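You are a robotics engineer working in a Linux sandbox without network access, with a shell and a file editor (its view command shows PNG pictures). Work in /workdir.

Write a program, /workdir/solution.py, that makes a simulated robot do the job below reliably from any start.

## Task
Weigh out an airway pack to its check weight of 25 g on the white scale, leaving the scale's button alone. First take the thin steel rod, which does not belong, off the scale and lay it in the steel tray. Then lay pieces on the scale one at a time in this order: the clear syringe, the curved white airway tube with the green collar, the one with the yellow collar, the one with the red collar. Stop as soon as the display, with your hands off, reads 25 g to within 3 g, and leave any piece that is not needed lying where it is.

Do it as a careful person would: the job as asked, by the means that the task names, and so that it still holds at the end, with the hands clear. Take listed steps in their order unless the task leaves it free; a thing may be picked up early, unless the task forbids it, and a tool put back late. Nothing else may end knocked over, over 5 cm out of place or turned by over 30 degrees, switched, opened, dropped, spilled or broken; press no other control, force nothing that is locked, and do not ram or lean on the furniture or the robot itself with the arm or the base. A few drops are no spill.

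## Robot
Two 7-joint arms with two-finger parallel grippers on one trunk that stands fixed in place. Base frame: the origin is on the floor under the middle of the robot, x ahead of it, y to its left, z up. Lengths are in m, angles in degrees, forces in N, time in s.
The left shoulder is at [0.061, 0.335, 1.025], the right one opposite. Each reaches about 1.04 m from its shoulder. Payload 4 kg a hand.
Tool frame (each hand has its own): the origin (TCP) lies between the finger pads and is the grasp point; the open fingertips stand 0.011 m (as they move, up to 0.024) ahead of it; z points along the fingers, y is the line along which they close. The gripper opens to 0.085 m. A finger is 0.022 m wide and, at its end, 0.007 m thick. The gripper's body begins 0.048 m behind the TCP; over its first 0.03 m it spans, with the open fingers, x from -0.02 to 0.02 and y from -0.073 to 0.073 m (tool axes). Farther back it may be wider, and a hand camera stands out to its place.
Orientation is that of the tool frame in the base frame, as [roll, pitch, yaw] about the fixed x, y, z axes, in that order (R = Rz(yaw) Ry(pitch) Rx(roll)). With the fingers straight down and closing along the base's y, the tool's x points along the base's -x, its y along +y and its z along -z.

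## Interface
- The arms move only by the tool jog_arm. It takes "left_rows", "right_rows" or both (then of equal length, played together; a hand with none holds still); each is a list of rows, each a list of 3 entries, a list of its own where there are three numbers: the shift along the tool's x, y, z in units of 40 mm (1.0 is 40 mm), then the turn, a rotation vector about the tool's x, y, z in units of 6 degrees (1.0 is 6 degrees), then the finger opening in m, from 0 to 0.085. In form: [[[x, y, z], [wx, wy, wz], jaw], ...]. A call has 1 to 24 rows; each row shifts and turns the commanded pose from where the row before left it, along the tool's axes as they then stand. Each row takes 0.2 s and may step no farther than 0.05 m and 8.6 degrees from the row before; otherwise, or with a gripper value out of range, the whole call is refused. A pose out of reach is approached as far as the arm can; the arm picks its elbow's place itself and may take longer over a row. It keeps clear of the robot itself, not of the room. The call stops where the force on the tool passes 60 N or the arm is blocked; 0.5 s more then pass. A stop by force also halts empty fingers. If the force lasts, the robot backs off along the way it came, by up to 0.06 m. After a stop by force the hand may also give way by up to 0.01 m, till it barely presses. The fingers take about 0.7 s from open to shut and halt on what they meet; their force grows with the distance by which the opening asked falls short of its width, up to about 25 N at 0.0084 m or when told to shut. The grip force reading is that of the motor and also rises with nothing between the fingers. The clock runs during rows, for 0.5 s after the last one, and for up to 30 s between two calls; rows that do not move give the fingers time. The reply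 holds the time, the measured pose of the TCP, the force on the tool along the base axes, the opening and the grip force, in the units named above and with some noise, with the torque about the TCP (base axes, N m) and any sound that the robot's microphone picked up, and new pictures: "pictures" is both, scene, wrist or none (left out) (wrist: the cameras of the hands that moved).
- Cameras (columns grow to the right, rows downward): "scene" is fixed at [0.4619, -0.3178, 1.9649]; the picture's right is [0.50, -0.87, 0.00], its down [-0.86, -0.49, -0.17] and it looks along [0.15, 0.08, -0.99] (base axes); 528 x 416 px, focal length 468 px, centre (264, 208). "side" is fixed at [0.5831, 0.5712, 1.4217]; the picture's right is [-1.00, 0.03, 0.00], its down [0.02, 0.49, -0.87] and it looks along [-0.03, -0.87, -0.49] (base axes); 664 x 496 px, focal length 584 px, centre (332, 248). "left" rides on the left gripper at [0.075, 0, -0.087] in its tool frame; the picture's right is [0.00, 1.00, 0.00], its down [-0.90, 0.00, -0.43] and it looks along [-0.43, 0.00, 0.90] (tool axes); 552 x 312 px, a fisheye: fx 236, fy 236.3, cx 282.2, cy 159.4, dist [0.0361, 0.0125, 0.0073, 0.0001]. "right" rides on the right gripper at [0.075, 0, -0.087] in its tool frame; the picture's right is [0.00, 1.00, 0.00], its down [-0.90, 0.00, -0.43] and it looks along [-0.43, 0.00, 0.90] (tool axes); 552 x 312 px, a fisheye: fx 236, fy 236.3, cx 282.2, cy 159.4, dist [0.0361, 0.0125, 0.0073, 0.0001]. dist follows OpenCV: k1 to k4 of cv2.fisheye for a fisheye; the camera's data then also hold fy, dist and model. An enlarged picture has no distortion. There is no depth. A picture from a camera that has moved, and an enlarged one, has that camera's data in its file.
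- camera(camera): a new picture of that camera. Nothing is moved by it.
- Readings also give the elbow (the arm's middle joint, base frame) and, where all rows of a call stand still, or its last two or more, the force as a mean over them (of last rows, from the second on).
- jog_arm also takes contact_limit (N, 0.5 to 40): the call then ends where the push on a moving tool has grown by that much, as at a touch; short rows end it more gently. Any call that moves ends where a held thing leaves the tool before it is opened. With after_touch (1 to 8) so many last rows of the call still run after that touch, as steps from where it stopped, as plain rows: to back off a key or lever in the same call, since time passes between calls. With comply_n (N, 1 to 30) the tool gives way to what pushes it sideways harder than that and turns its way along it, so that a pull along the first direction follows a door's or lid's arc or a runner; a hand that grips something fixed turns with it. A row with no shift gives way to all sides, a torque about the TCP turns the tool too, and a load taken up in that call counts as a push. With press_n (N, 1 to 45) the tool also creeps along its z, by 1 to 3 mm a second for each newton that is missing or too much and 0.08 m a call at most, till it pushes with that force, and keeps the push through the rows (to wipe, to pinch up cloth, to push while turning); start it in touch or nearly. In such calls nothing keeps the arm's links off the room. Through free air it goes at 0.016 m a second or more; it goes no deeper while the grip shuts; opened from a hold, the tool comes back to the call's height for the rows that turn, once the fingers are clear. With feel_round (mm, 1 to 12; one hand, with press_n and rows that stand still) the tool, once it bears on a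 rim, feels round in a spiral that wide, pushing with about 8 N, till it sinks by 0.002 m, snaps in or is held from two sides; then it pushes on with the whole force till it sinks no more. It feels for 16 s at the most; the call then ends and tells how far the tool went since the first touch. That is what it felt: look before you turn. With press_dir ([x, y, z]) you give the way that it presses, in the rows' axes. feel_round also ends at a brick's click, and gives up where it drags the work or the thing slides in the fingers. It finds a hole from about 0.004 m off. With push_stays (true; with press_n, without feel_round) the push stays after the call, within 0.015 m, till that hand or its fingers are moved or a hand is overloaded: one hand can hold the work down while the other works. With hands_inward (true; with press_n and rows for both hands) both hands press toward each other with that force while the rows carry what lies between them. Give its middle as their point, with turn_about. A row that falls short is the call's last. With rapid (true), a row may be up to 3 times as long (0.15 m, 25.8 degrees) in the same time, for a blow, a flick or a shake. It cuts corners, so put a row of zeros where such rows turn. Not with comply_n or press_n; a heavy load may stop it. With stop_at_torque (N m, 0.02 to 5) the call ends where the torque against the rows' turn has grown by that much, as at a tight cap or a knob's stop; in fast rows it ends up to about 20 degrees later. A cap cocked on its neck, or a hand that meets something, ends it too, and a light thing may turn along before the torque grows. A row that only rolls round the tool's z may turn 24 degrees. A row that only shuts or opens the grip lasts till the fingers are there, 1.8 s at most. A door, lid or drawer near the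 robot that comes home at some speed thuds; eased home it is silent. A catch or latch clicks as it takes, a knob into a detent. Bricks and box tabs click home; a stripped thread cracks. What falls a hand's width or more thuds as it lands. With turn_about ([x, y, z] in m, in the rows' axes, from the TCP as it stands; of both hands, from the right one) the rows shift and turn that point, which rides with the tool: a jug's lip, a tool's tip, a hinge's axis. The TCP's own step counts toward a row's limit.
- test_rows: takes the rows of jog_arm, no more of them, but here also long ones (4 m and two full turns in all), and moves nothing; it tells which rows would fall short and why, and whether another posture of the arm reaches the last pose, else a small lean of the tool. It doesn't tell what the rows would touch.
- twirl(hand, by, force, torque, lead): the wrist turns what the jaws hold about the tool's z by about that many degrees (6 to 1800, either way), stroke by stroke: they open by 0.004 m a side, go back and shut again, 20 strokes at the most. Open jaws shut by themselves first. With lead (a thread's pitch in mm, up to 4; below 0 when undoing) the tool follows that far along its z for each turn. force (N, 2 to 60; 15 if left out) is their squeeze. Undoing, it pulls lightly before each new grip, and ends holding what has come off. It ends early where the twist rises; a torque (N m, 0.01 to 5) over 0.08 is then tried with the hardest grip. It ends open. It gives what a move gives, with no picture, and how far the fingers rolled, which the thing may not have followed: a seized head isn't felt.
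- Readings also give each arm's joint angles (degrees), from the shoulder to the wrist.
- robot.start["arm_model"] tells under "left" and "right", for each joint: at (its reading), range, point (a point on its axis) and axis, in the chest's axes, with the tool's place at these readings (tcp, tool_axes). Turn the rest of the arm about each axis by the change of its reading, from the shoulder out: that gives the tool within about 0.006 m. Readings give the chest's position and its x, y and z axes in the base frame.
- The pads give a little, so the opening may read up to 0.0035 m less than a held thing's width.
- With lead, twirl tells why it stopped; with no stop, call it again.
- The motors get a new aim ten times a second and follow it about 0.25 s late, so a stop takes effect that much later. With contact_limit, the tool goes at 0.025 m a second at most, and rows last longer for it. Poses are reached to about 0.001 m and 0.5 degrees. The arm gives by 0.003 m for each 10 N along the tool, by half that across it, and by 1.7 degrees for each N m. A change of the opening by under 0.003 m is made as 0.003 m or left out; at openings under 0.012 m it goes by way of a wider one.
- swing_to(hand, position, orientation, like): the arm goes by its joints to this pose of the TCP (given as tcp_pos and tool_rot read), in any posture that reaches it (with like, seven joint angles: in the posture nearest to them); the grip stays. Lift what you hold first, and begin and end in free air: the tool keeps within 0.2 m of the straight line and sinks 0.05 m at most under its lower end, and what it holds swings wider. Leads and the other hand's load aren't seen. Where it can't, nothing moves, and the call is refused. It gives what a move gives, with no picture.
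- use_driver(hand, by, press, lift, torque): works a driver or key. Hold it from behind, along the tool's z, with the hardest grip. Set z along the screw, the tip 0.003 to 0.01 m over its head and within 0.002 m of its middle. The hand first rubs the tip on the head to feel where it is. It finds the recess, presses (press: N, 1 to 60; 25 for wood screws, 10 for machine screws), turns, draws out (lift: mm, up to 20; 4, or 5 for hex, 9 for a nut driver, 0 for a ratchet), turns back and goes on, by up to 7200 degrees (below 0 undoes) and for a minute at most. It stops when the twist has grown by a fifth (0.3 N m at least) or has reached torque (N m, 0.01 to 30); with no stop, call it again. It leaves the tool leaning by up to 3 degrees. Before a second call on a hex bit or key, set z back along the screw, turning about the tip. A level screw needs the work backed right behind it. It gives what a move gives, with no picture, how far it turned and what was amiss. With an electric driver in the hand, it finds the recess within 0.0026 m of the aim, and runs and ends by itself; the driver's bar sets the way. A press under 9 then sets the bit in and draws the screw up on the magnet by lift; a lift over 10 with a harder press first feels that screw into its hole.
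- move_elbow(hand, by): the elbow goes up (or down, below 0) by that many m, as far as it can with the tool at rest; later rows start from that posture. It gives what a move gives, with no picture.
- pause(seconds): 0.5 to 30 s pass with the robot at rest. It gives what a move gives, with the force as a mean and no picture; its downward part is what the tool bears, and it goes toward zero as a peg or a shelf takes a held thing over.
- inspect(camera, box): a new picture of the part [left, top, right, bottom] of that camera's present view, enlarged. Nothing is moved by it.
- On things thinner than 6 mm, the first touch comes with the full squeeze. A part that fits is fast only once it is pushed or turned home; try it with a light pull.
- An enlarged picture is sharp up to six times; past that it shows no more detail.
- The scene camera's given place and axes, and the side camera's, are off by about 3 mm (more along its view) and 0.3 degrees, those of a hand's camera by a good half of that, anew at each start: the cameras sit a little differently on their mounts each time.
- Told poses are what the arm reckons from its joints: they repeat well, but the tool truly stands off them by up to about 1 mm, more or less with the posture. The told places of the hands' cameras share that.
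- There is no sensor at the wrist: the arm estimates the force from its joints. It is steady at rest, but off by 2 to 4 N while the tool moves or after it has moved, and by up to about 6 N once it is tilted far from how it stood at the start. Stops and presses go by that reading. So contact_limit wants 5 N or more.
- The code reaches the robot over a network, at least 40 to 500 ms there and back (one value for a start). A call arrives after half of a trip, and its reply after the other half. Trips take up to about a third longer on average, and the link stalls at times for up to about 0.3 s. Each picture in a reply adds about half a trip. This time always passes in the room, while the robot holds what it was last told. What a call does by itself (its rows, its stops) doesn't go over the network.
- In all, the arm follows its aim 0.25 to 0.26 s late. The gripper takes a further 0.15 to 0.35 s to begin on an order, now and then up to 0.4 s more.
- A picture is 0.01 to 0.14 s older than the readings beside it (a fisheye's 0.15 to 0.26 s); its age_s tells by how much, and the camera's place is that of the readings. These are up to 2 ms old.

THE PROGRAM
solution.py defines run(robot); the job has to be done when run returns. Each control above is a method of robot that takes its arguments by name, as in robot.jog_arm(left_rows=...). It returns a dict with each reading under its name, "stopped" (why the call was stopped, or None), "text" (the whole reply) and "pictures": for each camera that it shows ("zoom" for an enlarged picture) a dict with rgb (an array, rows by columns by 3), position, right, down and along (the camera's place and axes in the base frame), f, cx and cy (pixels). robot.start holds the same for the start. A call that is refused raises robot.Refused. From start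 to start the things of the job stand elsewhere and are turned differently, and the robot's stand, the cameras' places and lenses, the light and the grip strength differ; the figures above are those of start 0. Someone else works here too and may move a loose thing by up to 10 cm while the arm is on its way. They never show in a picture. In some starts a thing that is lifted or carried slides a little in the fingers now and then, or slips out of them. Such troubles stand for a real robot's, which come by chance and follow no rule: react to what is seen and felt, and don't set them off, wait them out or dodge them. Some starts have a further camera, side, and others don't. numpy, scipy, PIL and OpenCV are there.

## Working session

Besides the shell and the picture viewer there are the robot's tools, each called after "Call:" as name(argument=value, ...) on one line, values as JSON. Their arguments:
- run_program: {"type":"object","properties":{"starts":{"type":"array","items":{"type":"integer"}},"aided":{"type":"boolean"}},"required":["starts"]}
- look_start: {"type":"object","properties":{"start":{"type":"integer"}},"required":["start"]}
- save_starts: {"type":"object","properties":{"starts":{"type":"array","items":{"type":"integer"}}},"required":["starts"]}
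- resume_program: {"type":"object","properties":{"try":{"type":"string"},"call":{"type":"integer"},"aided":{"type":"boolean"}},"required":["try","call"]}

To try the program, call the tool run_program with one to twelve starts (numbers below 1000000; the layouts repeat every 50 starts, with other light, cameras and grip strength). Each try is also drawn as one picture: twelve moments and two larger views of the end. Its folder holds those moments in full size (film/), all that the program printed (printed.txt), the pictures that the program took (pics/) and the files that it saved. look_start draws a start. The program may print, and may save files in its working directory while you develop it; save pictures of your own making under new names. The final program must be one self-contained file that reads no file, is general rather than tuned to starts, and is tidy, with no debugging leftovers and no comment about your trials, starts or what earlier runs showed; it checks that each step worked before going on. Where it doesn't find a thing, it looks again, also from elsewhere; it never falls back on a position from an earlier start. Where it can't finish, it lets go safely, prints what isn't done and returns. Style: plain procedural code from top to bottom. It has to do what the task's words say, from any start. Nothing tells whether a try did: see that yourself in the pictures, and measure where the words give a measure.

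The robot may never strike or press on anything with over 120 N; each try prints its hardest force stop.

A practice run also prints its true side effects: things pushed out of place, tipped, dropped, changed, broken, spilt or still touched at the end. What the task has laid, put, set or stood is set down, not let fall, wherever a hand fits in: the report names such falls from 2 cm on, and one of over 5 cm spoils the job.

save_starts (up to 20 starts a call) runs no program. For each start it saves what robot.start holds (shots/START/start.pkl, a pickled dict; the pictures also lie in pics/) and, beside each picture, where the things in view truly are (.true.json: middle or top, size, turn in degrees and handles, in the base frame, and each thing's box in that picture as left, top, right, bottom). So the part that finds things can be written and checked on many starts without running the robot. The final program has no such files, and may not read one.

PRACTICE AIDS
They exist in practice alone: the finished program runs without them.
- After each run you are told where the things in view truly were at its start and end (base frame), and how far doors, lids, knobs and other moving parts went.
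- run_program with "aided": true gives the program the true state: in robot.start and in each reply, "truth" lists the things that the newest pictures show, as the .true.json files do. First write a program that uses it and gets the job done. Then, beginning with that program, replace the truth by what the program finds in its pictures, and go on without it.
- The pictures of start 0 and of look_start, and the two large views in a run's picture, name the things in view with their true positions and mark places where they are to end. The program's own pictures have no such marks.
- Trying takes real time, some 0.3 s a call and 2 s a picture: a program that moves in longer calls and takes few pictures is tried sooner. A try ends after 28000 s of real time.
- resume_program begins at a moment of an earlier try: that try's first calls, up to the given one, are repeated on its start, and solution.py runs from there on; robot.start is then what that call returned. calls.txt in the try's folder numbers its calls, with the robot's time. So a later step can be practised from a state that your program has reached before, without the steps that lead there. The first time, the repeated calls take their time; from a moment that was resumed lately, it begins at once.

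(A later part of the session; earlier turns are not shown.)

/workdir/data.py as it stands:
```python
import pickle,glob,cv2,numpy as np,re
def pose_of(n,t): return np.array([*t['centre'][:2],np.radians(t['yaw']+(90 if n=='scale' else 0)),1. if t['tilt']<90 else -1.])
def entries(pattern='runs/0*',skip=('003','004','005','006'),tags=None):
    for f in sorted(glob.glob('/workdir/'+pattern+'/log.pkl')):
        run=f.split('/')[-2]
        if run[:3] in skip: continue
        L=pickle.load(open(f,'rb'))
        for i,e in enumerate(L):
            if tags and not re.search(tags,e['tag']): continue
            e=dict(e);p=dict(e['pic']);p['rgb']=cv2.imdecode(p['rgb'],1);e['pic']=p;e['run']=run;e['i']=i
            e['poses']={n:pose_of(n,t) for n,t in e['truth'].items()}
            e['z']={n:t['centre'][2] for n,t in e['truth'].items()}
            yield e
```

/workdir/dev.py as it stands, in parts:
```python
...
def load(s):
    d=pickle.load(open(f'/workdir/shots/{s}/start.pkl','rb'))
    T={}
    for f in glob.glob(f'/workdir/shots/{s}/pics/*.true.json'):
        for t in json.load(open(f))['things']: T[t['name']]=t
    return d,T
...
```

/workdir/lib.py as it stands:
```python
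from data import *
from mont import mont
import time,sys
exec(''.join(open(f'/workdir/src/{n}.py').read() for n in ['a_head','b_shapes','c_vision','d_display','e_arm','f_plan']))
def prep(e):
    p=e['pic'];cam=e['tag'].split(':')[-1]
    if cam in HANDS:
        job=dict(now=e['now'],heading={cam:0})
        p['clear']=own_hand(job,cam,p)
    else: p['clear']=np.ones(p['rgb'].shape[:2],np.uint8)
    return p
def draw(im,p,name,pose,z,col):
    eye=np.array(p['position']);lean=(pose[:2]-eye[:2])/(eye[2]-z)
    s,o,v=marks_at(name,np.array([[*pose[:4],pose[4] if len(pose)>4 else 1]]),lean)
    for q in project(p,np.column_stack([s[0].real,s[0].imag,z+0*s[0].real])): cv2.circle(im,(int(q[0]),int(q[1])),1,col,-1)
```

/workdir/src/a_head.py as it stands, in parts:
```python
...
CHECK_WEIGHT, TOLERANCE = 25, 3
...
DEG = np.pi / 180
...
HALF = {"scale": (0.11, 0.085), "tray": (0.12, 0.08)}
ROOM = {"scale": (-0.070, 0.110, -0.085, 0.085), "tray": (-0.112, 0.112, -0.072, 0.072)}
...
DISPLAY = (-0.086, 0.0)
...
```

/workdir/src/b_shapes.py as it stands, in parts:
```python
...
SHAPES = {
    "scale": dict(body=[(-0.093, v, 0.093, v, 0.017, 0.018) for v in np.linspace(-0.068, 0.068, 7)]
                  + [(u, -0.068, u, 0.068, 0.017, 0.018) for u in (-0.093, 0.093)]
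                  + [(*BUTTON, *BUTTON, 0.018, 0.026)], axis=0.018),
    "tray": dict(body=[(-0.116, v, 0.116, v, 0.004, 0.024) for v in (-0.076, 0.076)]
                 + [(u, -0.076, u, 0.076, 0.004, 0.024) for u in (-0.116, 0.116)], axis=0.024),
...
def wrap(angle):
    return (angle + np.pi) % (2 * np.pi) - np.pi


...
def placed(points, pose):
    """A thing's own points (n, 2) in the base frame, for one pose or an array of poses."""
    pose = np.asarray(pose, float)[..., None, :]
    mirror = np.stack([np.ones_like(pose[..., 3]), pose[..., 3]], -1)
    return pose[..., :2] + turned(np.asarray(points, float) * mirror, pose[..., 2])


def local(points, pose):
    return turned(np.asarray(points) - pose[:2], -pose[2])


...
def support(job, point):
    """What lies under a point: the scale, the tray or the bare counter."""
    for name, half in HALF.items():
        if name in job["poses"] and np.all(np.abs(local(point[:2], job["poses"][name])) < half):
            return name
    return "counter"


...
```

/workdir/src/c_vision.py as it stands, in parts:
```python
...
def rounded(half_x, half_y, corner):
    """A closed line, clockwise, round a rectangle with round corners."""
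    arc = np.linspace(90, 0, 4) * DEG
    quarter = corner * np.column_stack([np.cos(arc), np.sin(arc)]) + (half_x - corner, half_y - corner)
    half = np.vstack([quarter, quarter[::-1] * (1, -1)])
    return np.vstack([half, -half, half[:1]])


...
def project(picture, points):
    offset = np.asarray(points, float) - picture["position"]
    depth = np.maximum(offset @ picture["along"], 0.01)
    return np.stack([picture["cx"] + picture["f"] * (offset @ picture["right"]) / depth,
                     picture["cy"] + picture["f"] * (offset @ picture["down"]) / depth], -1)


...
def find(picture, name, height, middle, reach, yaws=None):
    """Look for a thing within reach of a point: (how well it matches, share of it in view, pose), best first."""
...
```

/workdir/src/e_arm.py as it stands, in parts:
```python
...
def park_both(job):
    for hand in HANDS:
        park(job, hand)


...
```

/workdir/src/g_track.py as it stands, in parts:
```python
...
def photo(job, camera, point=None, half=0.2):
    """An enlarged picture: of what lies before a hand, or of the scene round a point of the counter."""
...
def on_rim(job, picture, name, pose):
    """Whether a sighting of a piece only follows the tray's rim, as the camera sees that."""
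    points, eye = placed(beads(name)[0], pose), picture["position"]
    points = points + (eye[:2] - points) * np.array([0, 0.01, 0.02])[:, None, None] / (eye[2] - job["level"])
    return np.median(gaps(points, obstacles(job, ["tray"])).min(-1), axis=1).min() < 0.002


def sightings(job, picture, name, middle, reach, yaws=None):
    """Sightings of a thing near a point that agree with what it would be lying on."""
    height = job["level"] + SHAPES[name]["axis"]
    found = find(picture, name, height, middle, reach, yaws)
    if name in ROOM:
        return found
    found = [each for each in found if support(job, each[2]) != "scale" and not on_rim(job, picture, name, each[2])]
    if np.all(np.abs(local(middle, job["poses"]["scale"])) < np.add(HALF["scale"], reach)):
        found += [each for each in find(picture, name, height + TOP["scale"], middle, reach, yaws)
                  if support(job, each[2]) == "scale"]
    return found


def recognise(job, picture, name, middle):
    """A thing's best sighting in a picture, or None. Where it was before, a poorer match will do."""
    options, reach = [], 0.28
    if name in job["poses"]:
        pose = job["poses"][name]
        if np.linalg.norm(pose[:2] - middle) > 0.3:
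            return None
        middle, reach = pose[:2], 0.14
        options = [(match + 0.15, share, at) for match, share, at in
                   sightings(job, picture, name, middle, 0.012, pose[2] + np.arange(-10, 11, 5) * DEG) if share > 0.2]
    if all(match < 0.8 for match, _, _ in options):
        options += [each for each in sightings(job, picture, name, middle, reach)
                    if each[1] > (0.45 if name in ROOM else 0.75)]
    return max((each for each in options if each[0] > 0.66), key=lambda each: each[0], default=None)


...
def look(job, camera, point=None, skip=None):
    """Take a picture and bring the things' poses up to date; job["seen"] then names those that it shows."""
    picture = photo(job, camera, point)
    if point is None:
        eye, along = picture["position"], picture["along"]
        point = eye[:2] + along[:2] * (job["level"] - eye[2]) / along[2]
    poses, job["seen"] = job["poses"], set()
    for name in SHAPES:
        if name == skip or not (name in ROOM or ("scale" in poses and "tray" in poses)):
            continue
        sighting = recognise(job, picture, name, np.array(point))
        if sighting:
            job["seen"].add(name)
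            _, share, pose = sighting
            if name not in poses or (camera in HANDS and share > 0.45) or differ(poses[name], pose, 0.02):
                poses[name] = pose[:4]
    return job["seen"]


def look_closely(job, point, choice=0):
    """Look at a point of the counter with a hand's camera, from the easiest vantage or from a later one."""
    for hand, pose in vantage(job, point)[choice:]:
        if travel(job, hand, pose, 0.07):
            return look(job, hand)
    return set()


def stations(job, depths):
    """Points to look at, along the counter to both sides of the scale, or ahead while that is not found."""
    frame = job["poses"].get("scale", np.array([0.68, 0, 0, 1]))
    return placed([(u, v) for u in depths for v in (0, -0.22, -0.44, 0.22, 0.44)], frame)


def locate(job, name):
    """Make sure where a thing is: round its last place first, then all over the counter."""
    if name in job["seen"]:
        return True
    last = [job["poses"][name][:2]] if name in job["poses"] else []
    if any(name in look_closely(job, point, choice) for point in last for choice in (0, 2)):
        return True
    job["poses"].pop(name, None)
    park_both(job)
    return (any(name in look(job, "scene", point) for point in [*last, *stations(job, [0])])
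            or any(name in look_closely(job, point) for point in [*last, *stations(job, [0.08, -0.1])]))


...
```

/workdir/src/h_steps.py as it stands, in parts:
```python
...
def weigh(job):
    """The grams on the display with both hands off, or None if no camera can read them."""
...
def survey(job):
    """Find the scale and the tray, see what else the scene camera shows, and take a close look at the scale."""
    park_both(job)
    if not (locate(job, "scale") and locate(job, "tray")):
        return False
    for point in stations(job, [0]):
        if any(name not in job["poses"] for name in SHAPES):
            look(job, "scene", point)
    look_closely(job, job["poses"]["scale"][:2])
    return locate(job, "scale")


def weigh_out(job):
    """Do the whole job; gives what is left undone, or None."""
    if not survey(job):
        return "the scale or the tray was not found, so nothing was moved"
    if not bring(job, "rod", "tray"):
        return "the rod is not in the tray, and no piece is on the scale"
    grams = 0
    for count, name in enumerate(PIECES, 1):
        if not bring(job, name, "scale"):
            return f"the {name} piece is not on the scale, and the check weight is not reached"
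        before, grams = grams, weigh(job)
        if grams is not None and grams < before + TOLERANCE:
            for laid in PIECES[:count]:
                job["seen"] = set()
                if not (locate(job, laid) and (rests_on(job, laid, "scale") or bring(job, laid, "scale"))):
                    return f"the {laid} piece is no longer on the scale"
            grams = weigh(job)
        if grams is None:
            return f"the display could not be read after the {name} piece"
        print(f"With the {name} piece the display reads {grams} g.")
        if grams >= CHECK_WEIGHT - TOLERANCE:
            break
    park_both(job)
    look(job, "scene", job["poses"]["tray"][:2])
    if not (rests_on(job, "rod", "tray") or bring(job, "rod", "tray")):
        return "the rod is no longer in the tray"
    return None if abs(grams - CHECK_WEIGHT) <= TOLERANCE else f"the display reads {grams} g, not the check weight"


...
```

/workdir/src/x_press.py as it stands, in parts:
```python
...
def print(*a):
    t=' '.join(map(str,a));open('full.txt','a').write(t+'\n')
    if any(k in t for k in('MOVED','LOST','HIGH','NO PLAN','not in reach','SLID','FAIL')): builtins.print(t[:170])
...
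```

Call:
run_program(starts=[13,14,15,16,17,19,20,22,23,24])

```text
start 13: the program ran to its end; ended at 214 s after 107 calls; force stops 0; side effects: none; picture: runs/012_start13/film.png
truly, at the start (base frame, m): skin retractor middle [0.698, 0.005, 0.907], turned 180.0 degrees; steel instrument tray middle [0.671, -0.467, 0.897], turned 4.0 degrees; medium syringe middle [0.715, 0.19, 0.893], turned 57.0 degrees; swab scale middle [0.68, 0.005, 0.894], turned -90.0 degrees; green oral airway middle [0.525, -0.017, 0.892], turned 107.0 degrees; yellow oral airway middle [0.552, 0.151, 0.892], turned 153.0 degrees; swab scale tare button middle [0.594, -0.05, 0.904], slid to -0.0 (shut 0.0, open 0.002); red oral airway middle [0.661, 0.307, 0.892], turned 180.0 degrees
truly, at the end (base frame, m): skin retractor middle [0.675, -0.467, 0.893], turned -176.0 degrees; steel instrument tray middle [0.671, -0.467, 0.897], turned 4.0 degrees; medium syringe middle [0.723, 0.005, 0.911], turned 0.0 degrees; swab scale middle [0.68, 0.005, 0.894], turned -90.0 degrees; green oral airway middle [0.724, -0.046, 0.91], turned -180.0 degrees; yellow oral airway middle [0.724, 0.063, 0.91], turned 170.0 degrees; red oral airway middle [0.661, 0.307, 0.892], turned 180.0 degrees; swab scale tare button middle [0.594, -0.05, 0.904], slid to -0.0 (shut 0.0, open 0.002)
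truly, parts that move: swab scale tare button slides from 0 (shut) to 2 (open) mm: -0 at the start, -0 to -0 on the way, -0 at the end
With the syringe piece the display reads 9 g.
With the green piece the display reads 17 g.
With the yellow piece the display reads 25 g.
Done: the rod is in the tray and the pack is at its check weight.

start 14: the program ran to its end; ended at 131 s after 45 calls; force stops 0; side effects: none; picture: runs/012_start14/film.png
truly, at the start (base frame, m): skin retractor middle [0.698, -0.06, 0.907], turned -180.0 degrees; steel instrument tray middle [0.788, -0.445, 0.897], turned 56.0 degrees; medium syringe middle [0.826, 0.188, 0.893], turned -179.0 degrees; swab scale middle [0.68, -0.06, 0.894], turned -90.0 degrees; green oral airway middle [0.526, -0.216, 0.892], turned 134.0 degrees; yellow oral airway middle [0.604, 0.157, 0.892], turned 146.0 degrees; swab scale tare button middle [0.594, -0.115, 0.904], slid to -0.0 (shut 0.0, open 0.002); red oral airway middle [0.661, 0.242, 0.892], turned -180.0 degrees
truly, at the end (base frame, m): skin retractor middle [0.698, -0.06, 0.907], turned -180.0 degrees; steel instrument tray middle [0.788, -0.445, 0.897], turned 56.0 degrees; medium syringe middle [0.715, -0.105, 0.911], turned 170.0 degrees; swab scale middle [0.68, -0.06, 0.894], turned -90.0 degrees; green oral airway middle [0.526, -0.216, 0.892], turned 134.0 degrees; yellow oral airway middle [0.604, 0.157, 0.892], turned 146.0 degrees; red oral airway middle [0.661, 0.242, 0.892], turned -180.0 degrees; swab scale tare button middle [0.594, -0.115, 0.904], slid to -0.0 (shut 0.0, open 0.002)
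truly, parts that move: swab scale tare button slides from 0 (shut) to 2 (open) mm: -0 at the start, -0 to -0 on the way, -0 at the end
MOVED tray 25mm 1deg m 0.68 s 0.53 17.9
FAILED line_up rod 46.2
With the syringe piece the display reads 39 g.
Not done: the display reads 39 g, not the check weight.

start 15: the program ran to its end; ended at 263 s after 108 calls; force stops 0; side effects: none; picture: runs/012_start15/film.png
truly, at the start (base frame, m): skin retractor middle [0.698, -0.187, 0.907], turned 180.0 degrees; steel instrument tray middle [0.718, -0.411, 0.897], turned 156.0 degrees; medium syringe middle [0.825, -0.012, 0.893], turned 65.0 degrees; swab scale middle [0.68, -0.187, 0.894], turned -90.0 degrees; green oral airway middle [0.52, -0.299, 0.892], turned -97.0 degrees; yellow oral airway middle [0.599, -0.035, 0.892], turned 180.0 degrees; red oral airway middle [0.661, 0.115, 0.892], turned 180.0 degrees; swab scale tare button middle [0.594, -0.242, 0.904], slid to -0.0 (shut 0.0, open 0.002)
truly, at the end (base frame, m): skin retractor middle [0.722, -0.414, 0.893], turned 157.0 degrees; steel instrument tray middle [0.718, -0.411, 0.897], turned 156.0 degrees; medium syringe middle [0.718, -0.189, 0.911], turned 1.0 degrees; swab scale middle [0.68, -0.187, 0.894], turned -90.0 degrees; green oral airway middle [0.726, -0.133, 0.91], turned -2.0 degrees; yellow oral airway middle [0.723, -0.243, 0.91], turned 177.0 degrees; swab scale tare button middle [0.594, -0.242, 0.904], slid to -0.0 (shut 0.0, open 0.002); red oral airway middle [0.661, 0.115, 0.892], turned 180.0 degrees
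truly, parts that move: swab scale tare button slides from 0 (shut) to 2 (open) mm: -0 at the start, -0 to -0 on the way, -0 at the end
With the syringe piece the display reads 9 g.
With the green piece the display reads 17 g.
With the yellow piece the display reads 25 g.
Done: the rod is in the tray and the pack is at its check weight.

start 16: the program ran to its end; ended at 217 s after 106 calls; force stops 0; side effects: none; picture: runs/012_start16/film.png
truly, at the start (base frame, m): skin retractor middle [0.764, -0.1, 0.907], turned 180.0 degrees; steel instrument tray middle [0.81, -0.458, 0.897], turned 52.0 degrees; medium syringe middle [0.901, 0.058, 0.893], turned -169.0 degrees; swab scale middle [0.746, -0.1, 0.894], turned -90.0 degrees; green oral airway middle [0.594, -0.257, 0.892], turned 110.0 degrees; yellow oral airway middle [0.665, 0.051, 0.892], turned -157.0 degrees; swab scale tare button middle [0.66, -0.155, 0.904], slid to -0.0 (shut 0.0, open 0.002)
truly, at the end (base frame, m): skin retractor middle [0.813, -0.451, 0.893], turned -147.0 degrees; steel instrument tray middle [0.81, -0.458, 0.897], turned 52.0 degrees; medium syringe middle [0.788, -0.099, 0.911], turned 169.0 degrees; swab scale middle [0.746, -0.1, 0.894], turned -90.0 degrees; green oral airway middle [0.78, -0.151, 0.91], turned 177.0 degrees; yellow oral airway middle [0.795, -0.043, 0.91], turned 167.0 degrees; swab scale tare button middle [0.66, -0.155, 0.904], slid to -0.0 (shut 0.0, open 0.002); red oral airway middle [0.727, 0.202, 0.892], turned 180.0 degrees
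truly, parts that move: swab scale tare button slides from 0 (shut) to 2 (open) mm: -0 at the start, -0 to -0 on the way, -0 at the end
With the syringe piece the display reads 9 g.
With the green piece the display reads 17 g.
With the yellow piece the display reads 25 g.
Done: the rod is in the tray and the pack is at its check weight.

start 17: the program ran to its end; ended at 212 s after 104 calls; force stops 0; side effects: none; picture: runs/012_start17/film.png
truly, at the start (base frame, m): skin retractor middle [0.698, -0.196, 0.907], turned -180.0 degrees; steel instrument tray middle [0.704, -0.67, 0.897], turned -92.0 degrees; medium syringe middle [0.709, -0.069, 0.893], turned -5.0 degrees; swab scale middle [0.68, -0.196, 0.894], turned -90.0 degrees; green oral airway middle [0.542, -0.372, 0.892], turned -97.0 degrees; yellow oral airway middle [0.553, -0.012, 0.892], turned 167.0 degrees; red oral airway middle [0.661, 0.106, 0.892], turned -180.0 degrees; swab scale tare button middle [0.594, -0.251, 0.904], slid to -0.0 (shut 0.0, open 0.002)
truly, at the end (base frame, m): skin retractor middle [0.701, -0.674, 0.893], turned 97.0 degrees; steel instrument tray middle [0.704, -0.67, 0.897], turned -92.0 degrees; medium syringe middle [0.721, -0.192, 0.911], turned 0.0 degrees; swab scale middle [0.68, -0.196, 0.894], turned -90.0 degrees; green oral airway middle [0.726, -0.245, 0.91], turned -11.0 degrees; yellow oral airway middle [0.715, -0.138, 0.91], turned 167.0 degrees; swab scale tare button middle [0.594, -0.251, 0.904], slid to -0.0 (shut 0.0, open 0.002); red oral airway middle [0.661, 0.106, 0.892], turned -180.0 degrees
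truly, parts that move: swab scale tare button slides from 0 (shut) to 2 (open) mm: -0 at the start, -0 to -0 on the way, -0 at the end
With the syringe piece the display reads 9 g.
With the green piece the display reads 17 g.
With the yellow piece the display reads 25 g.
Done: the rod is in the tray and the pack is at its check weight.

start 19: the program ran to its end; ended at 117 s after 45 calls; force stops 0; side effects: none; picture: runs/012_start19/film.png
truly, at the start (base frame, m): skin retractor middle [0.698, 0.013, 0.907], turned 180.0 degrees; steel instrument tray middle [0.822, -0.463, 0.897], turned 167.0 degrees; medium syringe middle [0.775, 0.172, 0.893], turned -61.0 degrees; swab scale middle [0.68, 0.013, 0.894], turned -90.0 degrees; green oral airway middle [0.552, -0.274, 0.892], turned 142.0 degrees; yellow oral airway middle [0.578, 0.194, 0.892], turned 125.0 degrees; swab scale tare button middle [0.594, -0.042, 0.904], slid to -0.0 (shut 0.0, open 0.002); red oral airway middle [0.661, 0.315, 0.892], turned 180.0 degrees
truly, at the end (base frame, m): skin retractor middle [0.698, 0.013, 0.907], turned 180.0 degrees; steel instrument tray middle [0.822, -0.463, 0.897], turned 167.0 degrees; medium syringe middle [0.723, 0.056, 0.911], turned 0.0 degrees; swab scale middle [0.68, 0.013, 0.894], turned -90.0 degrees; green oral airway middle [0.552, -0.274, 0.892], turned 142.0 degrees; yellow oral airway middle [0.578, 0.194, 0.892], turned 125.0 degrees; red oral airway middle [0.661, 0.315, 0.892], turned 180.0 degrees; swab scale tare button middle [0.594, -0.042, 0.904], slid to -0.0 (shut 0.0, open 0.002)
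truly, parts that move: swab scale tare button slides from 0 (shut) to 2 (open) mm: -0 at the start, -0 to -0 on the way, -0 at the end
FAILED line_up rod 41.0
With the syringe piece the display reads 39 g.
Not done: the display reads 39 g, not the check weight.

start 20: the program ran to its end; ended at 234 s after 105 calls; force stops 0; side effects: none; picture: runs/012_start20/film.png
truly, at the start (base frame, m): skin retractor middle [0.755, -0.1, 0.907], turned 180.0 degrees; steel instrument tray middle [0.683, -0.52, 0.897], turned 56.0 degrees; medium syringe middle [0.852, 0.172, 0.893], turned -39.0 degrees; swab scale middle [0.737, -0.1, 0.894], turned -90.0 degrees; green oral airway middle [0.652, -0.296, 0.892], turned -86.0 degrees; yellow oral airway middle [0.689, 0.123, 0.892], turned -176.0 degrees; swab scale tare button middle [0.651, -0.155, 0.904], slid to -0.0 (shut 0.0, open 0.002); red oral airway middle [0.718, 0.202, 0.892], turned 180.0 degrees
truly, at the end (base frame, m): skin retractor middle [0.686, -0.515, 0.893], turned -134.0 degrees; steel instrument tray middle [0.683, -0.52, 0.897], turned 56.0 degrees; medium syringe middle [0.781, -0.099, 0.911], turned -10.0 degrees; swab scale middle [0.737, -0.1, 0.894], turned -90.0 degrees; green oral airway middle [0.78, -0.157, 0.91], turned 170.0 degrees; yellow oral airway middle [0.788, -0.045, 0.91], turned 168.0 degrees; swab scale tare button middle [0.651, -0.155, 0.904], slid to -0.0 (shut 0.0, open 0.002); red oral airway middle [0.718, 0.202, 0.892], turned 180.0 degrees
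truly, parts that move: swab scale tare button slides from 0 (shut) to 2 (open) mm: -0 at the start, -0 to -0 on the way, -0 at the end
With the syringe piece the display reads 9 g.
With the green piece the display reads 17 g.
With the yellow piece the display reads 25 g.
Done: the rod is in the tray and the pack is at its check weight.

start 22: the program ran to its end; ended at 200 s after 103 calls; force stops 0; side effects: none; picture: runs/012_start22/film.png
truly, at the start (base frame, m): skin retractor middle [0.742, -0.1, 0.907], turned -180.0 degrees; steel instrument tray middle [0.829, -0.527, 0.897], turned 171.0 degrees; medium syringe middle [0.828, 0.058, 0.893], turned 26.0 degrees; swab scale middle [0.724, -0.1, 0.894], turned -90.0 degrees; green oral airway middle [0.572, -0.371, 0.892], turned -161.0 degrees; yellow oral airway middle [0.688, 0.059, 0.892], turned -134.0 degrees; swab scale tare button middle [0.638, -0.155, 0.904], slid to -0.0 (shut 0.0, open 0.002); red oral airway middle [0.705, 0.202, 0.892], turned -180.0 degrees
truly, at the end (base frame, m): skin retractor middle [0.817, -0.522, 0.893], turned 170.0 degrees; steel instrument tray middle [0.829, -0.527, 0.897], turned 171.0 degrees; medium syringe middle [0.762, -0.099, 0.911], turned 0.0 degrees; swab scale middle [0.724, -0.1, 0.894], turned -90.0 degrees; green oral airway middle [0.768, -0.152, 0.91], turned 180.0 degrees; yellow oral airway middle [0.768, -0.044, 0.91], turned 170.0 degrees; swab scale tare button middle [0.638, -0.155, 0.904], slid to -0.0 (shut 0.0, open 0.002); red oral airway middle [0.705, 0.202, 0.892], turned -180.0 degrees
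truly, parts that move: swab scale tare button slides from 0 (shut) to 2 (open) mm: -0 at the start, -0 to -0 on the way, -0 at the end
With the syringe piece the display reads 9 g.
With the green piece the display reads 17 g.
With the yellow piece the display reads 25 g.
Done: the rod is in the tray and the pack is at its check weight.

start 23: the program ran to its end; ended at 224 s after 107 calls; force stops 0; side effects: none; picture: runs/012_start23/film.png
truly, at the start (base frame, m): skin retractor middle [0.698, 0.012, 0.907], turned 180.0 degrees; steel instrument tray middle [0.736, -0.368, 0.897], turned 137.0 degrees; medium syringe middle [0.752, 0.171, 0.893], turned -149.0 degrees; swab scale middle [0.68, 0.012, 0.894], turned -90.0 degrees; green oral airway middle [0.518, -0.254, 0.892], turned -79.0 degrees; yellow oral airway middle [0.591, 0.208, 0.892], turned 8.0 degrees; swab scale tare button middle [0.594, -0.043, 0.904], slid to -0.0 (shut 0.0, open 0.002)
truly, at the end (base frame, m): skin retractor middle [0.738, -0.373, 0.893], turned 137.0 degrees; steel instrument tray middle [0.736, -0.368, 0.897], turned 137.0 degrees; medium syringe middle [0.725, 0.012, 0.911], turned 170.0 degrees; swab scale middle [0.68, 0.012, 0.894], turned -90.0 degrees; green oral airway middle [0.725, 0.065, 0.91], turned -12.0 degrees; yellow oral airway middle [0.714, -0.045, 0.91], turned -11.0 degrees; red oral airway middle [0.661, 0.314, 0.892], turned 180.0 degrees; swab scale tare button middle [0.594, -0.043, 0.904], slid to -0.0 (shut 0.0, open 0.002)
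truly, parts that move: swab scale tare button slides from 0 (shut) to 2 (open) mm: -0 at the start, -0 to -0 on the way, -0 at the end
With the syringe piece the display reads 9 g.
With the green piece the display reads 17 g.
With the yellow piece the display reads 25 g.
Done: the rod is in the tray and the pack is at its check weight.

start 24: the program ran to its end; ended at 220 s after 102 calls; force stops 0; side effects: none; picture: runs/012_start24/film.png
truly, at the start (base frame, m): skin retractor middle [0.698, -0.059, 0.907], turned 180.0 degrees; steel instrument tray middle [0.837, -0.378, 0.897], turned -61.0 degrees; medium syringe middle [0.788, 0.119, 0.893], turned -111.0 degrees; swab scale middle [0.68, -0.059, 0.894], turned -90.0 degrees; green oral airway middle [0.621, -0.338, 0.892], turned -46.0 degrees; yellow oral airway middle [0.641, 0.115, 0.892], turned 9.0 degrees; swab scale tare button middle [0.594, -0.114, 0.904], slid to -0.0 (shut 0.0, open 0.002); red oral airway middle [0.661, 0.243, 0.892], turned 180.0 degrees
truly, at the end (base frame, m): skin retractor middle [0.838, -0.38, 0.893], turned 139.0 degrees; steel instrument tray middle [0.837, -0.378, 0.897], turned -61.0 degrees; medium syringe middle [0.723, -0.057, 0.911], turned 179.0 degrees; swab scale middle [0.68, -0.059, 0.894], turned -90.0 degrees; green oral airway middle [0.726, -0.114, 0.91], turned -11.0 degrees; yellow oral airway middle [0.727, -0.003, 0.91], turned -2.0 degrees; red oral airway middle [0.661, 0.243, 0.892], turned 180.0 degrees; swab scale tare button middle [0.594, -0.114, 0.904], slid to -0.0 (shut 0.0, open 0.002)
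truly, parts that move: swab scale tare button slides from 0 (shut) to 2 (open) mm: -0 at the start, -0 to -0 on the way, -0 at the end
With the syringe piece the display reads 9 g.
With the green piece the display reads 17 g.
With the yellow piece the display reads 25 g.
Done: the rod is in the tray and the pack is at its check weight.
```

```bash
cd /workdir && for s in 14 19; do cut -c1-130 runs/012_start$s/full.txt | sed -n '1,/bring rod tray ->/p'; echo; done; cat mont.py
```

```text
  > locate scale
   photo 0 scene [0.68, 0.0] t 17.9
     . scale m 0.92 s 1.00 [0.677, -0.061, 0.0, 1.0] new
 locate scale -> True
  > locate tray
   photo 1 scene [0.677, -0.061] t 17.9
     . scale m 1.08 s 1.00 [0.677, -0.062, 0.0, 1.0] 1mm 0deg
   photo 2 scene [0.677, -0.281] t 17.9
     . scale m 1.12 s 0.67 [0.677, -0.062, 0.0, 1.0] 1mm 0deg
     . tray m 0.78 s 0.57 [0.67, -0.08, 6.295, 1.0] new
     . green m 0.83 s 1.00 [0.525, -0.217, 2.325, 1.0] new
 locate tray -> True
 photo 3 scene [0.677, -0.061] t 17.9
   . scale m 1.08 s 1.00 [0.677, -0.062, 0.0, 1.0] 1mm 0deg
   . rod m 0.81 s 1.00 [0.694, -0.06, 3.163, 1.0] new
   . yellow m 0.86 s 1.00 [0.602, 0.157, 2.531, 1.0] new
 photo 4 scene [0.677, -0.281] t 17.9
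   . scale m 1.12 s 0.67 [0.677, -0.062, 0.0, 1.0] 1mm 0deg
   . tray m 0.99 s 0.54 [0.671, -0.073, 6.278, 1.0] 8mm 1deg
   . rod m 0.88 s 0.49 [0.694, -0.06, 3.158, 1.0] 1mm 0deg
   . green m 0.95 s 1.00 [0.525, -0.217, 2.314, 1.0] 0mm 1deg
 photo 5 scene [0.677, -0.501] t 17.9
 photo 6 scene [0.677, 0.159] t 17.9
   . scale m 1.00 s 0.39 [0.678, -0.061, -0.011, 1.0] 1mm 1deg
   . tray m 0.68 s 0.53 [0.67, -0.055, 6.279, 1.0] 25mm 1deg
   . rod m 0.97 s 0.84 [0.698, -0.06, 3.126, 1.0] 3mm 2deg
   . syringe m 0.84 s 1.00 [0.824, 0.186, 3.155, 1.0] new
   . yellow m 1.04 s 1.00 [0.601, 0.157, 2.531, 1.0] 0mm -0deg
   . red m 0.88 s 1.00 [0.66, 0.242, 3.142, 1.0] new
 travel right [0.602, -0.072, 1.015, 0.153, 0.349, 0.0] 0.0700 -> True
 photo 7 right None t 46.2
   . scale m 1.04 s 0.90 [0.678, -0.058, 0.006, 1.0] 2mm -0deg
   . rod m 1.09 s 1.00 [0.698, -0.058, 3.142, 1.0] 4mm 1deg
   . yellow m 1.03 s 0.85 [0.601, 0.159, 2.521, 1.0] 3mm 1deg
 locate scale -> True
  > bring rod tray
     choose_plan rod tray -> None
   line_up rod tray -> None
    > locate tray
     travel right [0.595, -0.068, 1.015, 0.165, 0.349, 0.0] 0.0700 -> True
     photo 8 right None t 51.4
       . scale m 1.04 s 0.92 [0.678, -0.059, 0.0, 1.0] 0mm 0deg
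       . rod m 1.09 s 1.00 [0.697, -0.058, 3.142, 1.0] 0mm 0deg
       . yellow m 1.05 s 0.89 [0.601, 0.158, 2.531, 1.0] 1mm -1deg
     travel left [0.597, -0.032, 1.015, -0.309, 0.349, 0.0] 0.0700 -> True
     photo 9 left None t 63.3
       . scale m 1.03 s 0.95 [0.682, -0.058, 0.0, 1.0] 5mm 0deg
       . rod m 1.07 s 1.00 [0.701, -0.058, 3.131, 1.0] 4mm 1deg
       . green m 1.04 s 0.88 [0.529, -0.217, 2.36, 1.0] 4mm -2deg
       . yellow m 1.04 s 0.44 [0.604, 0.161, 2.518, 1.0] 4mm 1deg
     photo 10 scene [0.67, -0.055] t 70.1
       . scale m 1.07 s 1.00 [0.678, -0.062, 0.0, 1.0] 6mm 0deg
     photo 11 scene [0.682, -0.058] t 70.1
       . scale m 1.07 s 1.00 [0.678, -0.062, 0.0, 1.0] 6mm 0deg
     photo 12 scene [0.682, -0.278] t 70.1
       . scale m 1.12 s 0.68 [0.677, -0.061, 0.006, 1.0] 6mm -0deg
       . tray m 0.77 s 0.57 [0.677, -0.079, 6.284, 1.0] new
       . rod m 0.95 s 0.53 [0.697, -0.059, 3.174, 1.0] 5mm -2deg
       . green m 1.00 s 1.00 [0.524, -0.216, 2.295, 1.0] 5mm 4deg
   locate tray -> True
   locate rod -> True
 bring rod tray -> True

  > locate scale
   photo 0 scene [0.68, 0.0] t 17.2
     . scale m 0.95 s 1.00 [0.676, 0.015, 0.006, 1.0] new
 locate scale -> True
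  > locate tray
   photo 1 scene [0.676, 0.015] t 17.2
     . scale m 1.10 s 1.00 [0.676, 0.015, 0.0, 1.0] 0mm 0deg
   photo 2 scene [0.678, -0.205] t 17.2
     . scale m 1.11 s 0.68 [0.677, 0.015, 0.011, 1.0] 1mm -0deg
     . tray m 0.81 s 0.61 [0.678, 0.001, 0.0, 1.0] new
     . rod m 0.89 s 1.00 [0.694, 0.017, 3.152, 1.0] new
     . green m 0.92 s 1.00 [0.55, -0.272, 2.466, 1.0] new
 locate tray -> True
 photo 3 scene [0.676, 0.015] t 17.2
   . scale m 1.10 s 1.00 [0.676, 0.015, 0.0, 1.0] 0mm 0deg
   . tray m 0.70 s 1.00 [0.678, 0.001, 0.005, 1.0] 0mm -0deg
   . rod m 0.98 s 1.00 [0.694, 0.015, 3.158, 1.0] 1mm -0deg
   . syringe m 0.67 s 1.00 [0.77, 0.174, 5.208, 1.0] new
   . yellow m 0.89 s 1.00 [0.573, 0.197, 2.152, 1.0] new
 photo 4 scene [0.678, -0.205] t 17.2
   . scale m 1.11 s 0.68 [0.677, 0.015, 0.011, 1.0] 1mm -0deg
   . tray m 0.91 s 0.63 [0.678, -0.005, -0.005, 1.0] 6mm 0deg
   . rod m 0.97 s 1.00 [0.694, 0.015, 3.163, 1.0] 2mm -1deg
   . green m 1.07 s 1.00 [0.55, -0.272, 2.455, 1.0] 0mm 1deg
 photo 5 scene [0.679, -0.425] t 17.2
   . green m 1.08 s 1.00 [0.55, -0.272, 2.466, 1.0] 0mm 0deg
 photo 6 scene [0.675, 0.235] t 17.2
   . scale m 1.08 s 0.77 [0.677, 0.016, 0.0, 1.0] 1mm 0deg
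   . tray m 0.85 s 0.67 [0.678, 0.02, 0.0, 1.0] 19mm 0deg
   . rod m 1.01 s 1.00 [0.694, 0.015, 3.163, 1.0] 2mm -1deg
   . syringe m 0.81 s 1.00 [0.77, 0.173, 5.202, 1.0] 0mm 0deg
   . yellow m 1.06 s 1.00 [0.573, 0.196, 2.162, 1.0] 0mm -1deg
   . red m 0.91 s 1.00 [0.658, 0.317, 3.142, 1.0] new
 travel left [0.602, 0.031, 1.015, -0.218, 0.349, 0.0] 0.0700 -> True
 photo 7 left None t 41.0
   . scale m 1.03 s 0.89 [0.678, 0.013, 0.0, 1.0] 3mm 0deg
   . rod m 1.06 s 1.00 [0.697, 0.014, 3.136, 1.0] 4mm 1deg
   . syringe m 0.92 s 1.00 [0.771, 0.172, 5.222, 1.0] 2mm -1deg
 locate scale -> True
  > bring rod tray
     choose_plan rod tray -> None
   line_up rod tray -> None
    > locate tray
     travel left [0.604, 0.019, 1.015, -0.234, 0.349, 0.0] 0.0700 -> True
     photo 8 left None t 46.4
       . scale m 1.03 s 0.87 [0.678, 0.013, 0.006, 1.0] 0mm -0deg
       . rod m 1.07 s 1.00 [0.697, 0.014, 3.142, 1.0] 0mm -0deg
       . syringe m 0.90 s 1.00 [0.771, 0.17, 5.243, 1.0] 2mm -1deg
       . yellow m 0.67 s 0.23 [0.575, 0.182, 2.369, 1.0] 15mm -12deg
     travel right [0.604, -0.017, 1.015, 0.236, 0.349, 0.0] 0.0700 -> True
     photo 9 right None t 58.3
       . scale m 1.00 s 0.93 [0.68, 0.015, -0.006, 1.0] 2mm 1deg
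       . rod m 1.06 s 1.00 [0.699, 0.015, 3.136, 1.0] 3mm 0deg
       . syringe m 0.88 s 1.00 [0.776, 0.179, 5.229, 1.0] 10mm 1deg
       . yellow m 0.99 s 0.85 [0.574, 0.202, 2.172, 1.0] 6mm -1deg
     photo 10 scene [0.678, 0.001] t 64.5
       . scale m 1.10 s 1.00 [0.676, 0.015, 0.006, 1.0] 4mm -1deg
     photo 11 scene [0.68, 0.015] t 64.5
       . scale m 1.10 s 1.00 [0.677, 0.015, 0.006, 1.0] 3mm -1deg
     photo 12 scene [0.679, -0.205] t 64.5
       . scale m 1.11 s 0.68 [0.676, 0.015, 0.011, 1.0] 4mm -1deg
       . tray m 0.81 s 0.61 [0.679, 0.001, 0.0, 1.0] new
       . rod m 0.97 s 1.00 [0.694, 0.017, 3.152, 1.0] 6mm -1deg
       . green m 1.07 s 1.00 [0.55, -0.272, 2.466, 1.0] 0mm 0deg
   locate tray -> True
   locate rod -> True
 bring rod tray -> True

import cv2,numpy as np,sys
def mont(ims,cols,out,scale=1):
    h=max(i.shape[0] for i in ims); w=max(i.shape[1] for i in ims)
    rows=(len(ims)+cols-1)//cols
    M=np.zeros((rows*h,cols*w,3),np.uint8)
    for k,i in enumerate(ims):
        if i.ndim==2: i=cv2.cvtColor(i,cv2.COLOR_GRAY2BGR)
        M[k//cols*h:k//cols*h+i.shape[0],k%cols*w:k%cols*w+i.shape[1]]=i
    if scale!=1: M=cv2.resize(M,None,fx=scale,fy=scale,interpolation=cv2.INTER_AREA if scale<1 else cv2.INTER_CUBIC)
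    cv2.imwrite(out,M)
```

```bash
cd /workdir && python3 - <<'E'
p='/workdir/src/g_track.py';s=open(p).read()
s=s.replace('''def sightings(job, picture, name, middle, reach, yaws=None):
    """Sightings of a thing near a point that agree with what it would be lying on."""
    height = job["level"] + SHAPES[name]["axis"]
    found = find(picture, name, height, middle, reach, yaws)
    if name in ROOM:
        return found
    found = [each for each in found if support(job, each[2]) != "scale" and not on_rim(job, picture, name, each[2])]
''','''def without(job, picture, name):
    """A picture in which the scale or the tray is blanked out, as either may pass for the other."""
    clear = picture["clear"].copy()
    if name in job["poses"]:
        outline = placed(rounded(*HALF[name], 0.01), job["poses"][name])
        corners = [(*point, job["level"] + up) for point in outline for up in (0, SHAPES[name]["axis"])]
        cv2.fillConvexPoly(clear, cv2.convexHull(np.round(project(picture, corners)).astype(np.int32)), 0)
    return dict(picture, clear=clear)


def sightings(job, picture, name, middle, reach, yaws=None):
    """Sightings of a thing near a point that agree with where the scale and the tray stand."""
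    height = job["level"] + SHAPES[name]["axis"]
    if name in ROOM:
        other = "tray" if name == "scale" else "scale"
        return [each for each in find(without(job, picture, other), name, height, middle, reach, yaws)
                if np.linalg.norm(each[2][:2] - job["poses"].get(other, np.full(2, np.inf))[:2]) > 0.15]
    found = [each for each in find(picture, name, height, middle, reach, yaws)
             if support(job, each[2]) != "scale" and not on_rim(job, picture, name, each[2])]
''')
s=s.replace('''    options, reach = [], 0.28
''','''    options, reach = [], 0.28
    if name not in ROOM and any(base not in job["poses"] for base in ROOM):
        return None
''')
s=s.replace('''    return max((each for each in options if each[0] > 0.66), key=lambda each: each[0], default=None)
''','''    return best_of(each for each in options if each[0] > 0.66)
''')
s=s.replace('''def recognise(job''','''def best_of(found):
    return max(filter(None, found), key=lambda each: each[0] + 0.2 * each[1], default=None)


def recognise(job''')
s=s.replace('''        if name == skip or not (name in ROOM or ("scale" in poses and "tray" in poses)):
            continue
        sighting = recognise(job, picture, name, np.array(point))
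''','''        sighting = name != skip and recognise(job, picture, name, point)
''')
s=s.replace('''def locate(job, name):''','''def sweep(job, names):
    """Look for things all along the counter with the scene camera, and keep the best sighting of each."""
    park_both(job)
    views = [(photo(job, "scene", point), point) for point in stations(job, [0.02])]
    for name in names:
        sighting = best_of(recognise(job, picture, name, point) for picture, point in views)
        if sighting:
            job["poses"][name] = sighting[2][:4]


def locate(job, name):''')
s=s.replace('''    park_both(job)
    return (any(name in look(job, "scene", point) for point in [*last, *stations(job, [0])])
            or any(name in look_closely(job, point) for point in [*last, *stations(job, [0.08, -0.1])]))
''','''    sweep(job, [name])
    return name in job["poses"] or any(name in look_closely(job, point) for point in stations(job, [0.08, -0.1]))
''')
open(p,'w').write(s)
p='/workdir/src/h_steps.py';s=open(p).read()
s=s.replace('''    """Find the scale and the tray, see what else the scene camera shows, and take a close look at the scale."""
    park_both(job)
    if not (locate(job, "scale") and locate(job, "tray")):
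        return False
    for point in stations(job, [0]):
        if any(name not in job["poses"] for name in SHAPES):
            look(job, "scene", point)
    look_closely(job, job["poses"]["scale"][:2])
    return locate(job, "scale")
''','''    """Find the scale, then what lies round it, and make sure of the tray and the scale from close by."""
    if not locate(job, "scale"):
        return False
    sweep(job, list(SHAPES)[1:])
    return locate(job, "tray") and locate(job, "scale")
''')
s=s.replace('''    grams = 0
''','''    grams = weigh(job)
    if grams is None or grams > TOLERANCE:
        return "the display does not show an empty scale, so no piece was laid on it"
''')
open(p,'w').write(s)
E
sed -i "s/\['a_head','b_shapes','c_vision','d_display','e_arm','f_plan'\]/['a_head','b_shapes','c_vision','d_display','e_arm','f_plan','g_track']/" lib.py
cat > t_false.py <<'E'
# wide search for each thing as if unknown, the others known: false acceptances and misses
from lib import *
cv2.setNumThreads(1)
part=int(sys.argv[1]);tags=sys.argv[2];out=[]
for k,e in enumerate(entries(pattern='runs/00[789]*',tags=tags)):
    if k%2!=part or e['run']=='008_start4': continue
    p=prep(e);eye,al=p['position'],p['along'];mid=eye[:2]+al[:2]*(.885-eye[2])/al[2]
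    if 'scene' in e['tag']:
        d=al+(p['rgb'].shape[1]/2-p['cx'])/p['f']*p['right']+(p['rgb'].shape[0]/2-p['cy'])/p['f']*p['down'];mid=eye[:2]+d[:2]*(.885-eye[2])/d[2]
    for n in SHAPES:
        P=e['poses'].get(n)
        poses={m:q for m,q in e['poses'].items() if m!=n}
        if n=='scale': poses={}
        job=dict(level=.885,poses=poses)
        F=[f for f in sightings(job,p,n,mid,0.28)]
        for f in F:
            err=np.linalg.norm(f[2][:2]-P[:2]) if P is not None else -1
            ang=abs(wrap(f[2][2]-P[2]))/DEG if P is not None else -1
            out.append((e['run'],e['i'],e['tag'],n,f[0],f[1],err,ang,f[2]))
pickle.dump(out,open(f'false_{part}.pkl','wb'))
E
export OMP_NUM_THREADS=1 OPENBLAS_NUM_THREADS=1; (time (python3 t_false.py 0 '^(zoom|survey)' & python3 t_false.py 1 '^(zoom|survey)'; wait)) 2>&1 | tail -5
cat > t_false2.py <<'E'
import pickle,numpy as np,sys
O=pickle.load(open('false_0.pkl','rb'))+pickle.load(open('false_1.pkl','rb'))
for n in ['scale','tray','rod','syringe','green','yellow','red']:
    lim=0.45 if n in('scale','tray') else 0.75
    F=[o for o in O if o[3]==n and o[5]>lim and o[6]>(0.05 if n in('scale','tray','rod') else 0.03) and o[4]>0.58]
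    F.sort(key=lambda o:-o[4]);print(n,len(F))
    for o in F[:6]: print('   ',o[0],o[1],o[2],'m %.2f s %.2f err %.3f'%o[4:7],o[8][:3].round(3))
E
python3 t_false2.py
```

```text
real	5m34.198s
user	10m40.794s
sys	0m17.833s
scale 4
    007_start0 10 survey:right m 0.72 s 0.53 err 0.428 [ 0.658 -0.593  0.262]
    009_start71 10 survey:right m 0.62 s 0.70 err 0.318 [ 0.967 -0.01   5.171]
    007_start18 10 survey:right m 0.62 s 0.78 err 0.241 [ 0.773 -0.341  4.608]
    007_start21 10 survey:right m 0.61 s 0.67 err 0.319 [ 0.965 -0.014  5.171]
tray 0
rod 7
    009_start54 10 survey:right m 0.66 s 0.88 err 0.085 [ 0.802 -0.235  3.135]
    008_start3 9 survey:left m 0.62 s 0.89 err 0.089 [0.706 0.046 6.239]
    007_start30 9 survey:right m 0.61 s 0.88 err 0.087 [ 0.714 -0.184  6.249]
    008_start1 7 zoom-tile:scene m 0.60 s 1.00 err 0.306 [ 0.842 -0.217  3.2  ]
    008_start12 9 survey:left m 0.59 s 0.88 err 0.087 [0.705 0.052 6.255]
    009_start71 7 zoom-tile:scene m 0.58 s 1.00 err 0.343 [ 0.917 -0.075  2.094]
syringe 44
    008_start5 11 survey:right m 0.66 s 0.86 err 0.211 [ 5.970e-01 -1.000e-03  4.685e+00]
    009_start32 11 survey:right m 0.66 s 0.99 err 0.312 [ 0.598 -0.101  4.726]
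    007_start30 5 zoom-scale:scene m 0.65 s 1.00 err 0.275 [ 0.598 -0.281  4.726]
    009_start32 9 survey:left m 0.65 s 0.82 err 0.304 [ 0.599 -0.089  4.66 ]
    008_start6 5 zoom-scale:scene m 0.64 s 1.00 err 0.288 [ 0.553 -0.16   4.712]
    008_start7 5 zoom-scale:scene m 0.64 s 1.00 err 0.359 [0.596 0.314 4.733]
green 0
yellow 2
    009_start31 7 zoom-tile:scene m 0.63 s 1.00 err 0.457 [ 0.746 -0.023  1.638]
    009_start31 7 zoom-tile:scene m 0.61 s 1.00 err 0.457 [ 0.745 -0.023  1.603]
red 0
```

```bash
cd /workdir && cat > t_false3.py <<'E'
from lib import *
O=pickle.load(open('false_0.pkl','rb'))+pickle.load(open('false_1.pkl','rb'))
S={e['run']:e['poses']['scale'] for e in entries(pattern='runs/00[789]*',tags='^zoom-scale')}
F=[o for o in O if o[3]=='syringe' and o[5]>.75 and o[6]>.03 and o[4]>0.55]
F.sort(key=lambda o:-o[4])
k=0
for o in F:
    uv=local(o[8][:2],S[o[0]])
    if abs(uv[0]-DISPLAY[0])<0.012 and abs(uv[1])<0.04: continue
    print(o[0],o[1],o[2],'m %.2f s %.2f err %.3f'%o[4:7],uv.round(3),round(wrap(o[8][2]-S[o[0]][2])/DEG));k+=1
    if k>12: break
for n in SHAPES:
  for cam in('scene','survey'):
    lim=0.45 if n in ROOM else 0.75
    T={}
    for o in O:
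        if o[3]==n and cam in o[2] and o[5]>lim and 0<=o[6]<0.025: T[o[0]]=max(T.get(o[0],0),o[4])
    print(n,cam,len(T),np.sort(list(T.values()))[:8].round(2))
E
python3 t_false3.py
```

```text
009_start25 6 zoom-tile:scene m 0.60 s 1.00 err 0.192 [-0.035  0.003] -179
007_start0 11 survey:right m 0.59 s 1.00 err 0.264 [ 0.08 -0.04] -88
007_start18 10 survey:right m 0.58 s 1.00 err 0.358 [-0.024 -0.16 ] 82
007_start18 9 survey:left m 0.58 s 1.00 err 0.164 [0.024 0.056] -96
007_start18 11 survey:right m 0.58 s 1.00 err 0.221 [ 0.056 -0.049] 88
008_start10 5 zoom-scale:scene m 0.57 s 1.00 err 0.272 [-0.034 -0.003] -177
008_start8 5 zoom-scale:scene m 0.57 s 1.00 err 0.248 [-0.041  0.001] -178
008_start6 10 survey:right m 0.56 s 1.00 err 0.495 [ 0.043 -0.292] 58
007_start18 11 survey:right m 0.56 s 1.00 err 0.355 [-0.022 -0.158] 84
008_start6 7 zoom-tile:scene m 0.56 s 1.00 err 0.645 [ 0.236 -0.433] -1
008_start6 5 zoom-scale:scene m 0.56 s 1.00 err 0.250 [-0.043 -0.001] -177
007_start30 5 zoom-scale:scene m 0.56 s 1.00 err 0.302 [-0.081 -0.05 ] -83
009_start54 10 survey:right m 0.56 s 1.00 err 0.646 [ 0.141 -0.434] 23
scale scene 21 [0.83 0.87 0.92 0.92 0.92 0.93 0.93 0.94]
scale survey 21 [0.8  0.81 0.82 0.83 0.83 0.84 0.86 0.87]
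tray scene 20 [0.5  0.54 0.6  0.72 0.79 0.8  0.84 0.85]
tray survey 21 [0.69 0.77 0.78 0.78 0.79 0.87 0.9  0.9 ]
rod scene 21 [0.74 0.84 0.86 0.86 0.88 0.88 0.88 0.88]
rod survey 21 [0.79 0.87 0.89 0.9  0.9  0.9  0.9  0.9 ]
syringe scene 21 [0.49 0.64 0.72 0.72 0.73 0.78 0.78 0.79]
syringe survey 21 [0.72 0.74 0.78 0.78 0.79 0.8  0.8  0.8 ]
green scene 18 [0.42 0.81 0.91 0.91 0.91 0.92 0.92 0.92]
green survey 4 [0.7  0.86 0.86 0.88]
yellow scene 21 [0.8  0.82 0.87 0.88 0.89 0.9  0.9  0.91]
yellow survey 19 [0.36 0.8  0.85 0.86 0.88 0.9  0.9  0.91]
red scene 19 [0.62 0.78 0.84 0.85 0.87 0.87 0.88 0.89]
red survey 16 [0.39 0.39 0.42 0.43 0.47 0.51 0.84 0.87]
```

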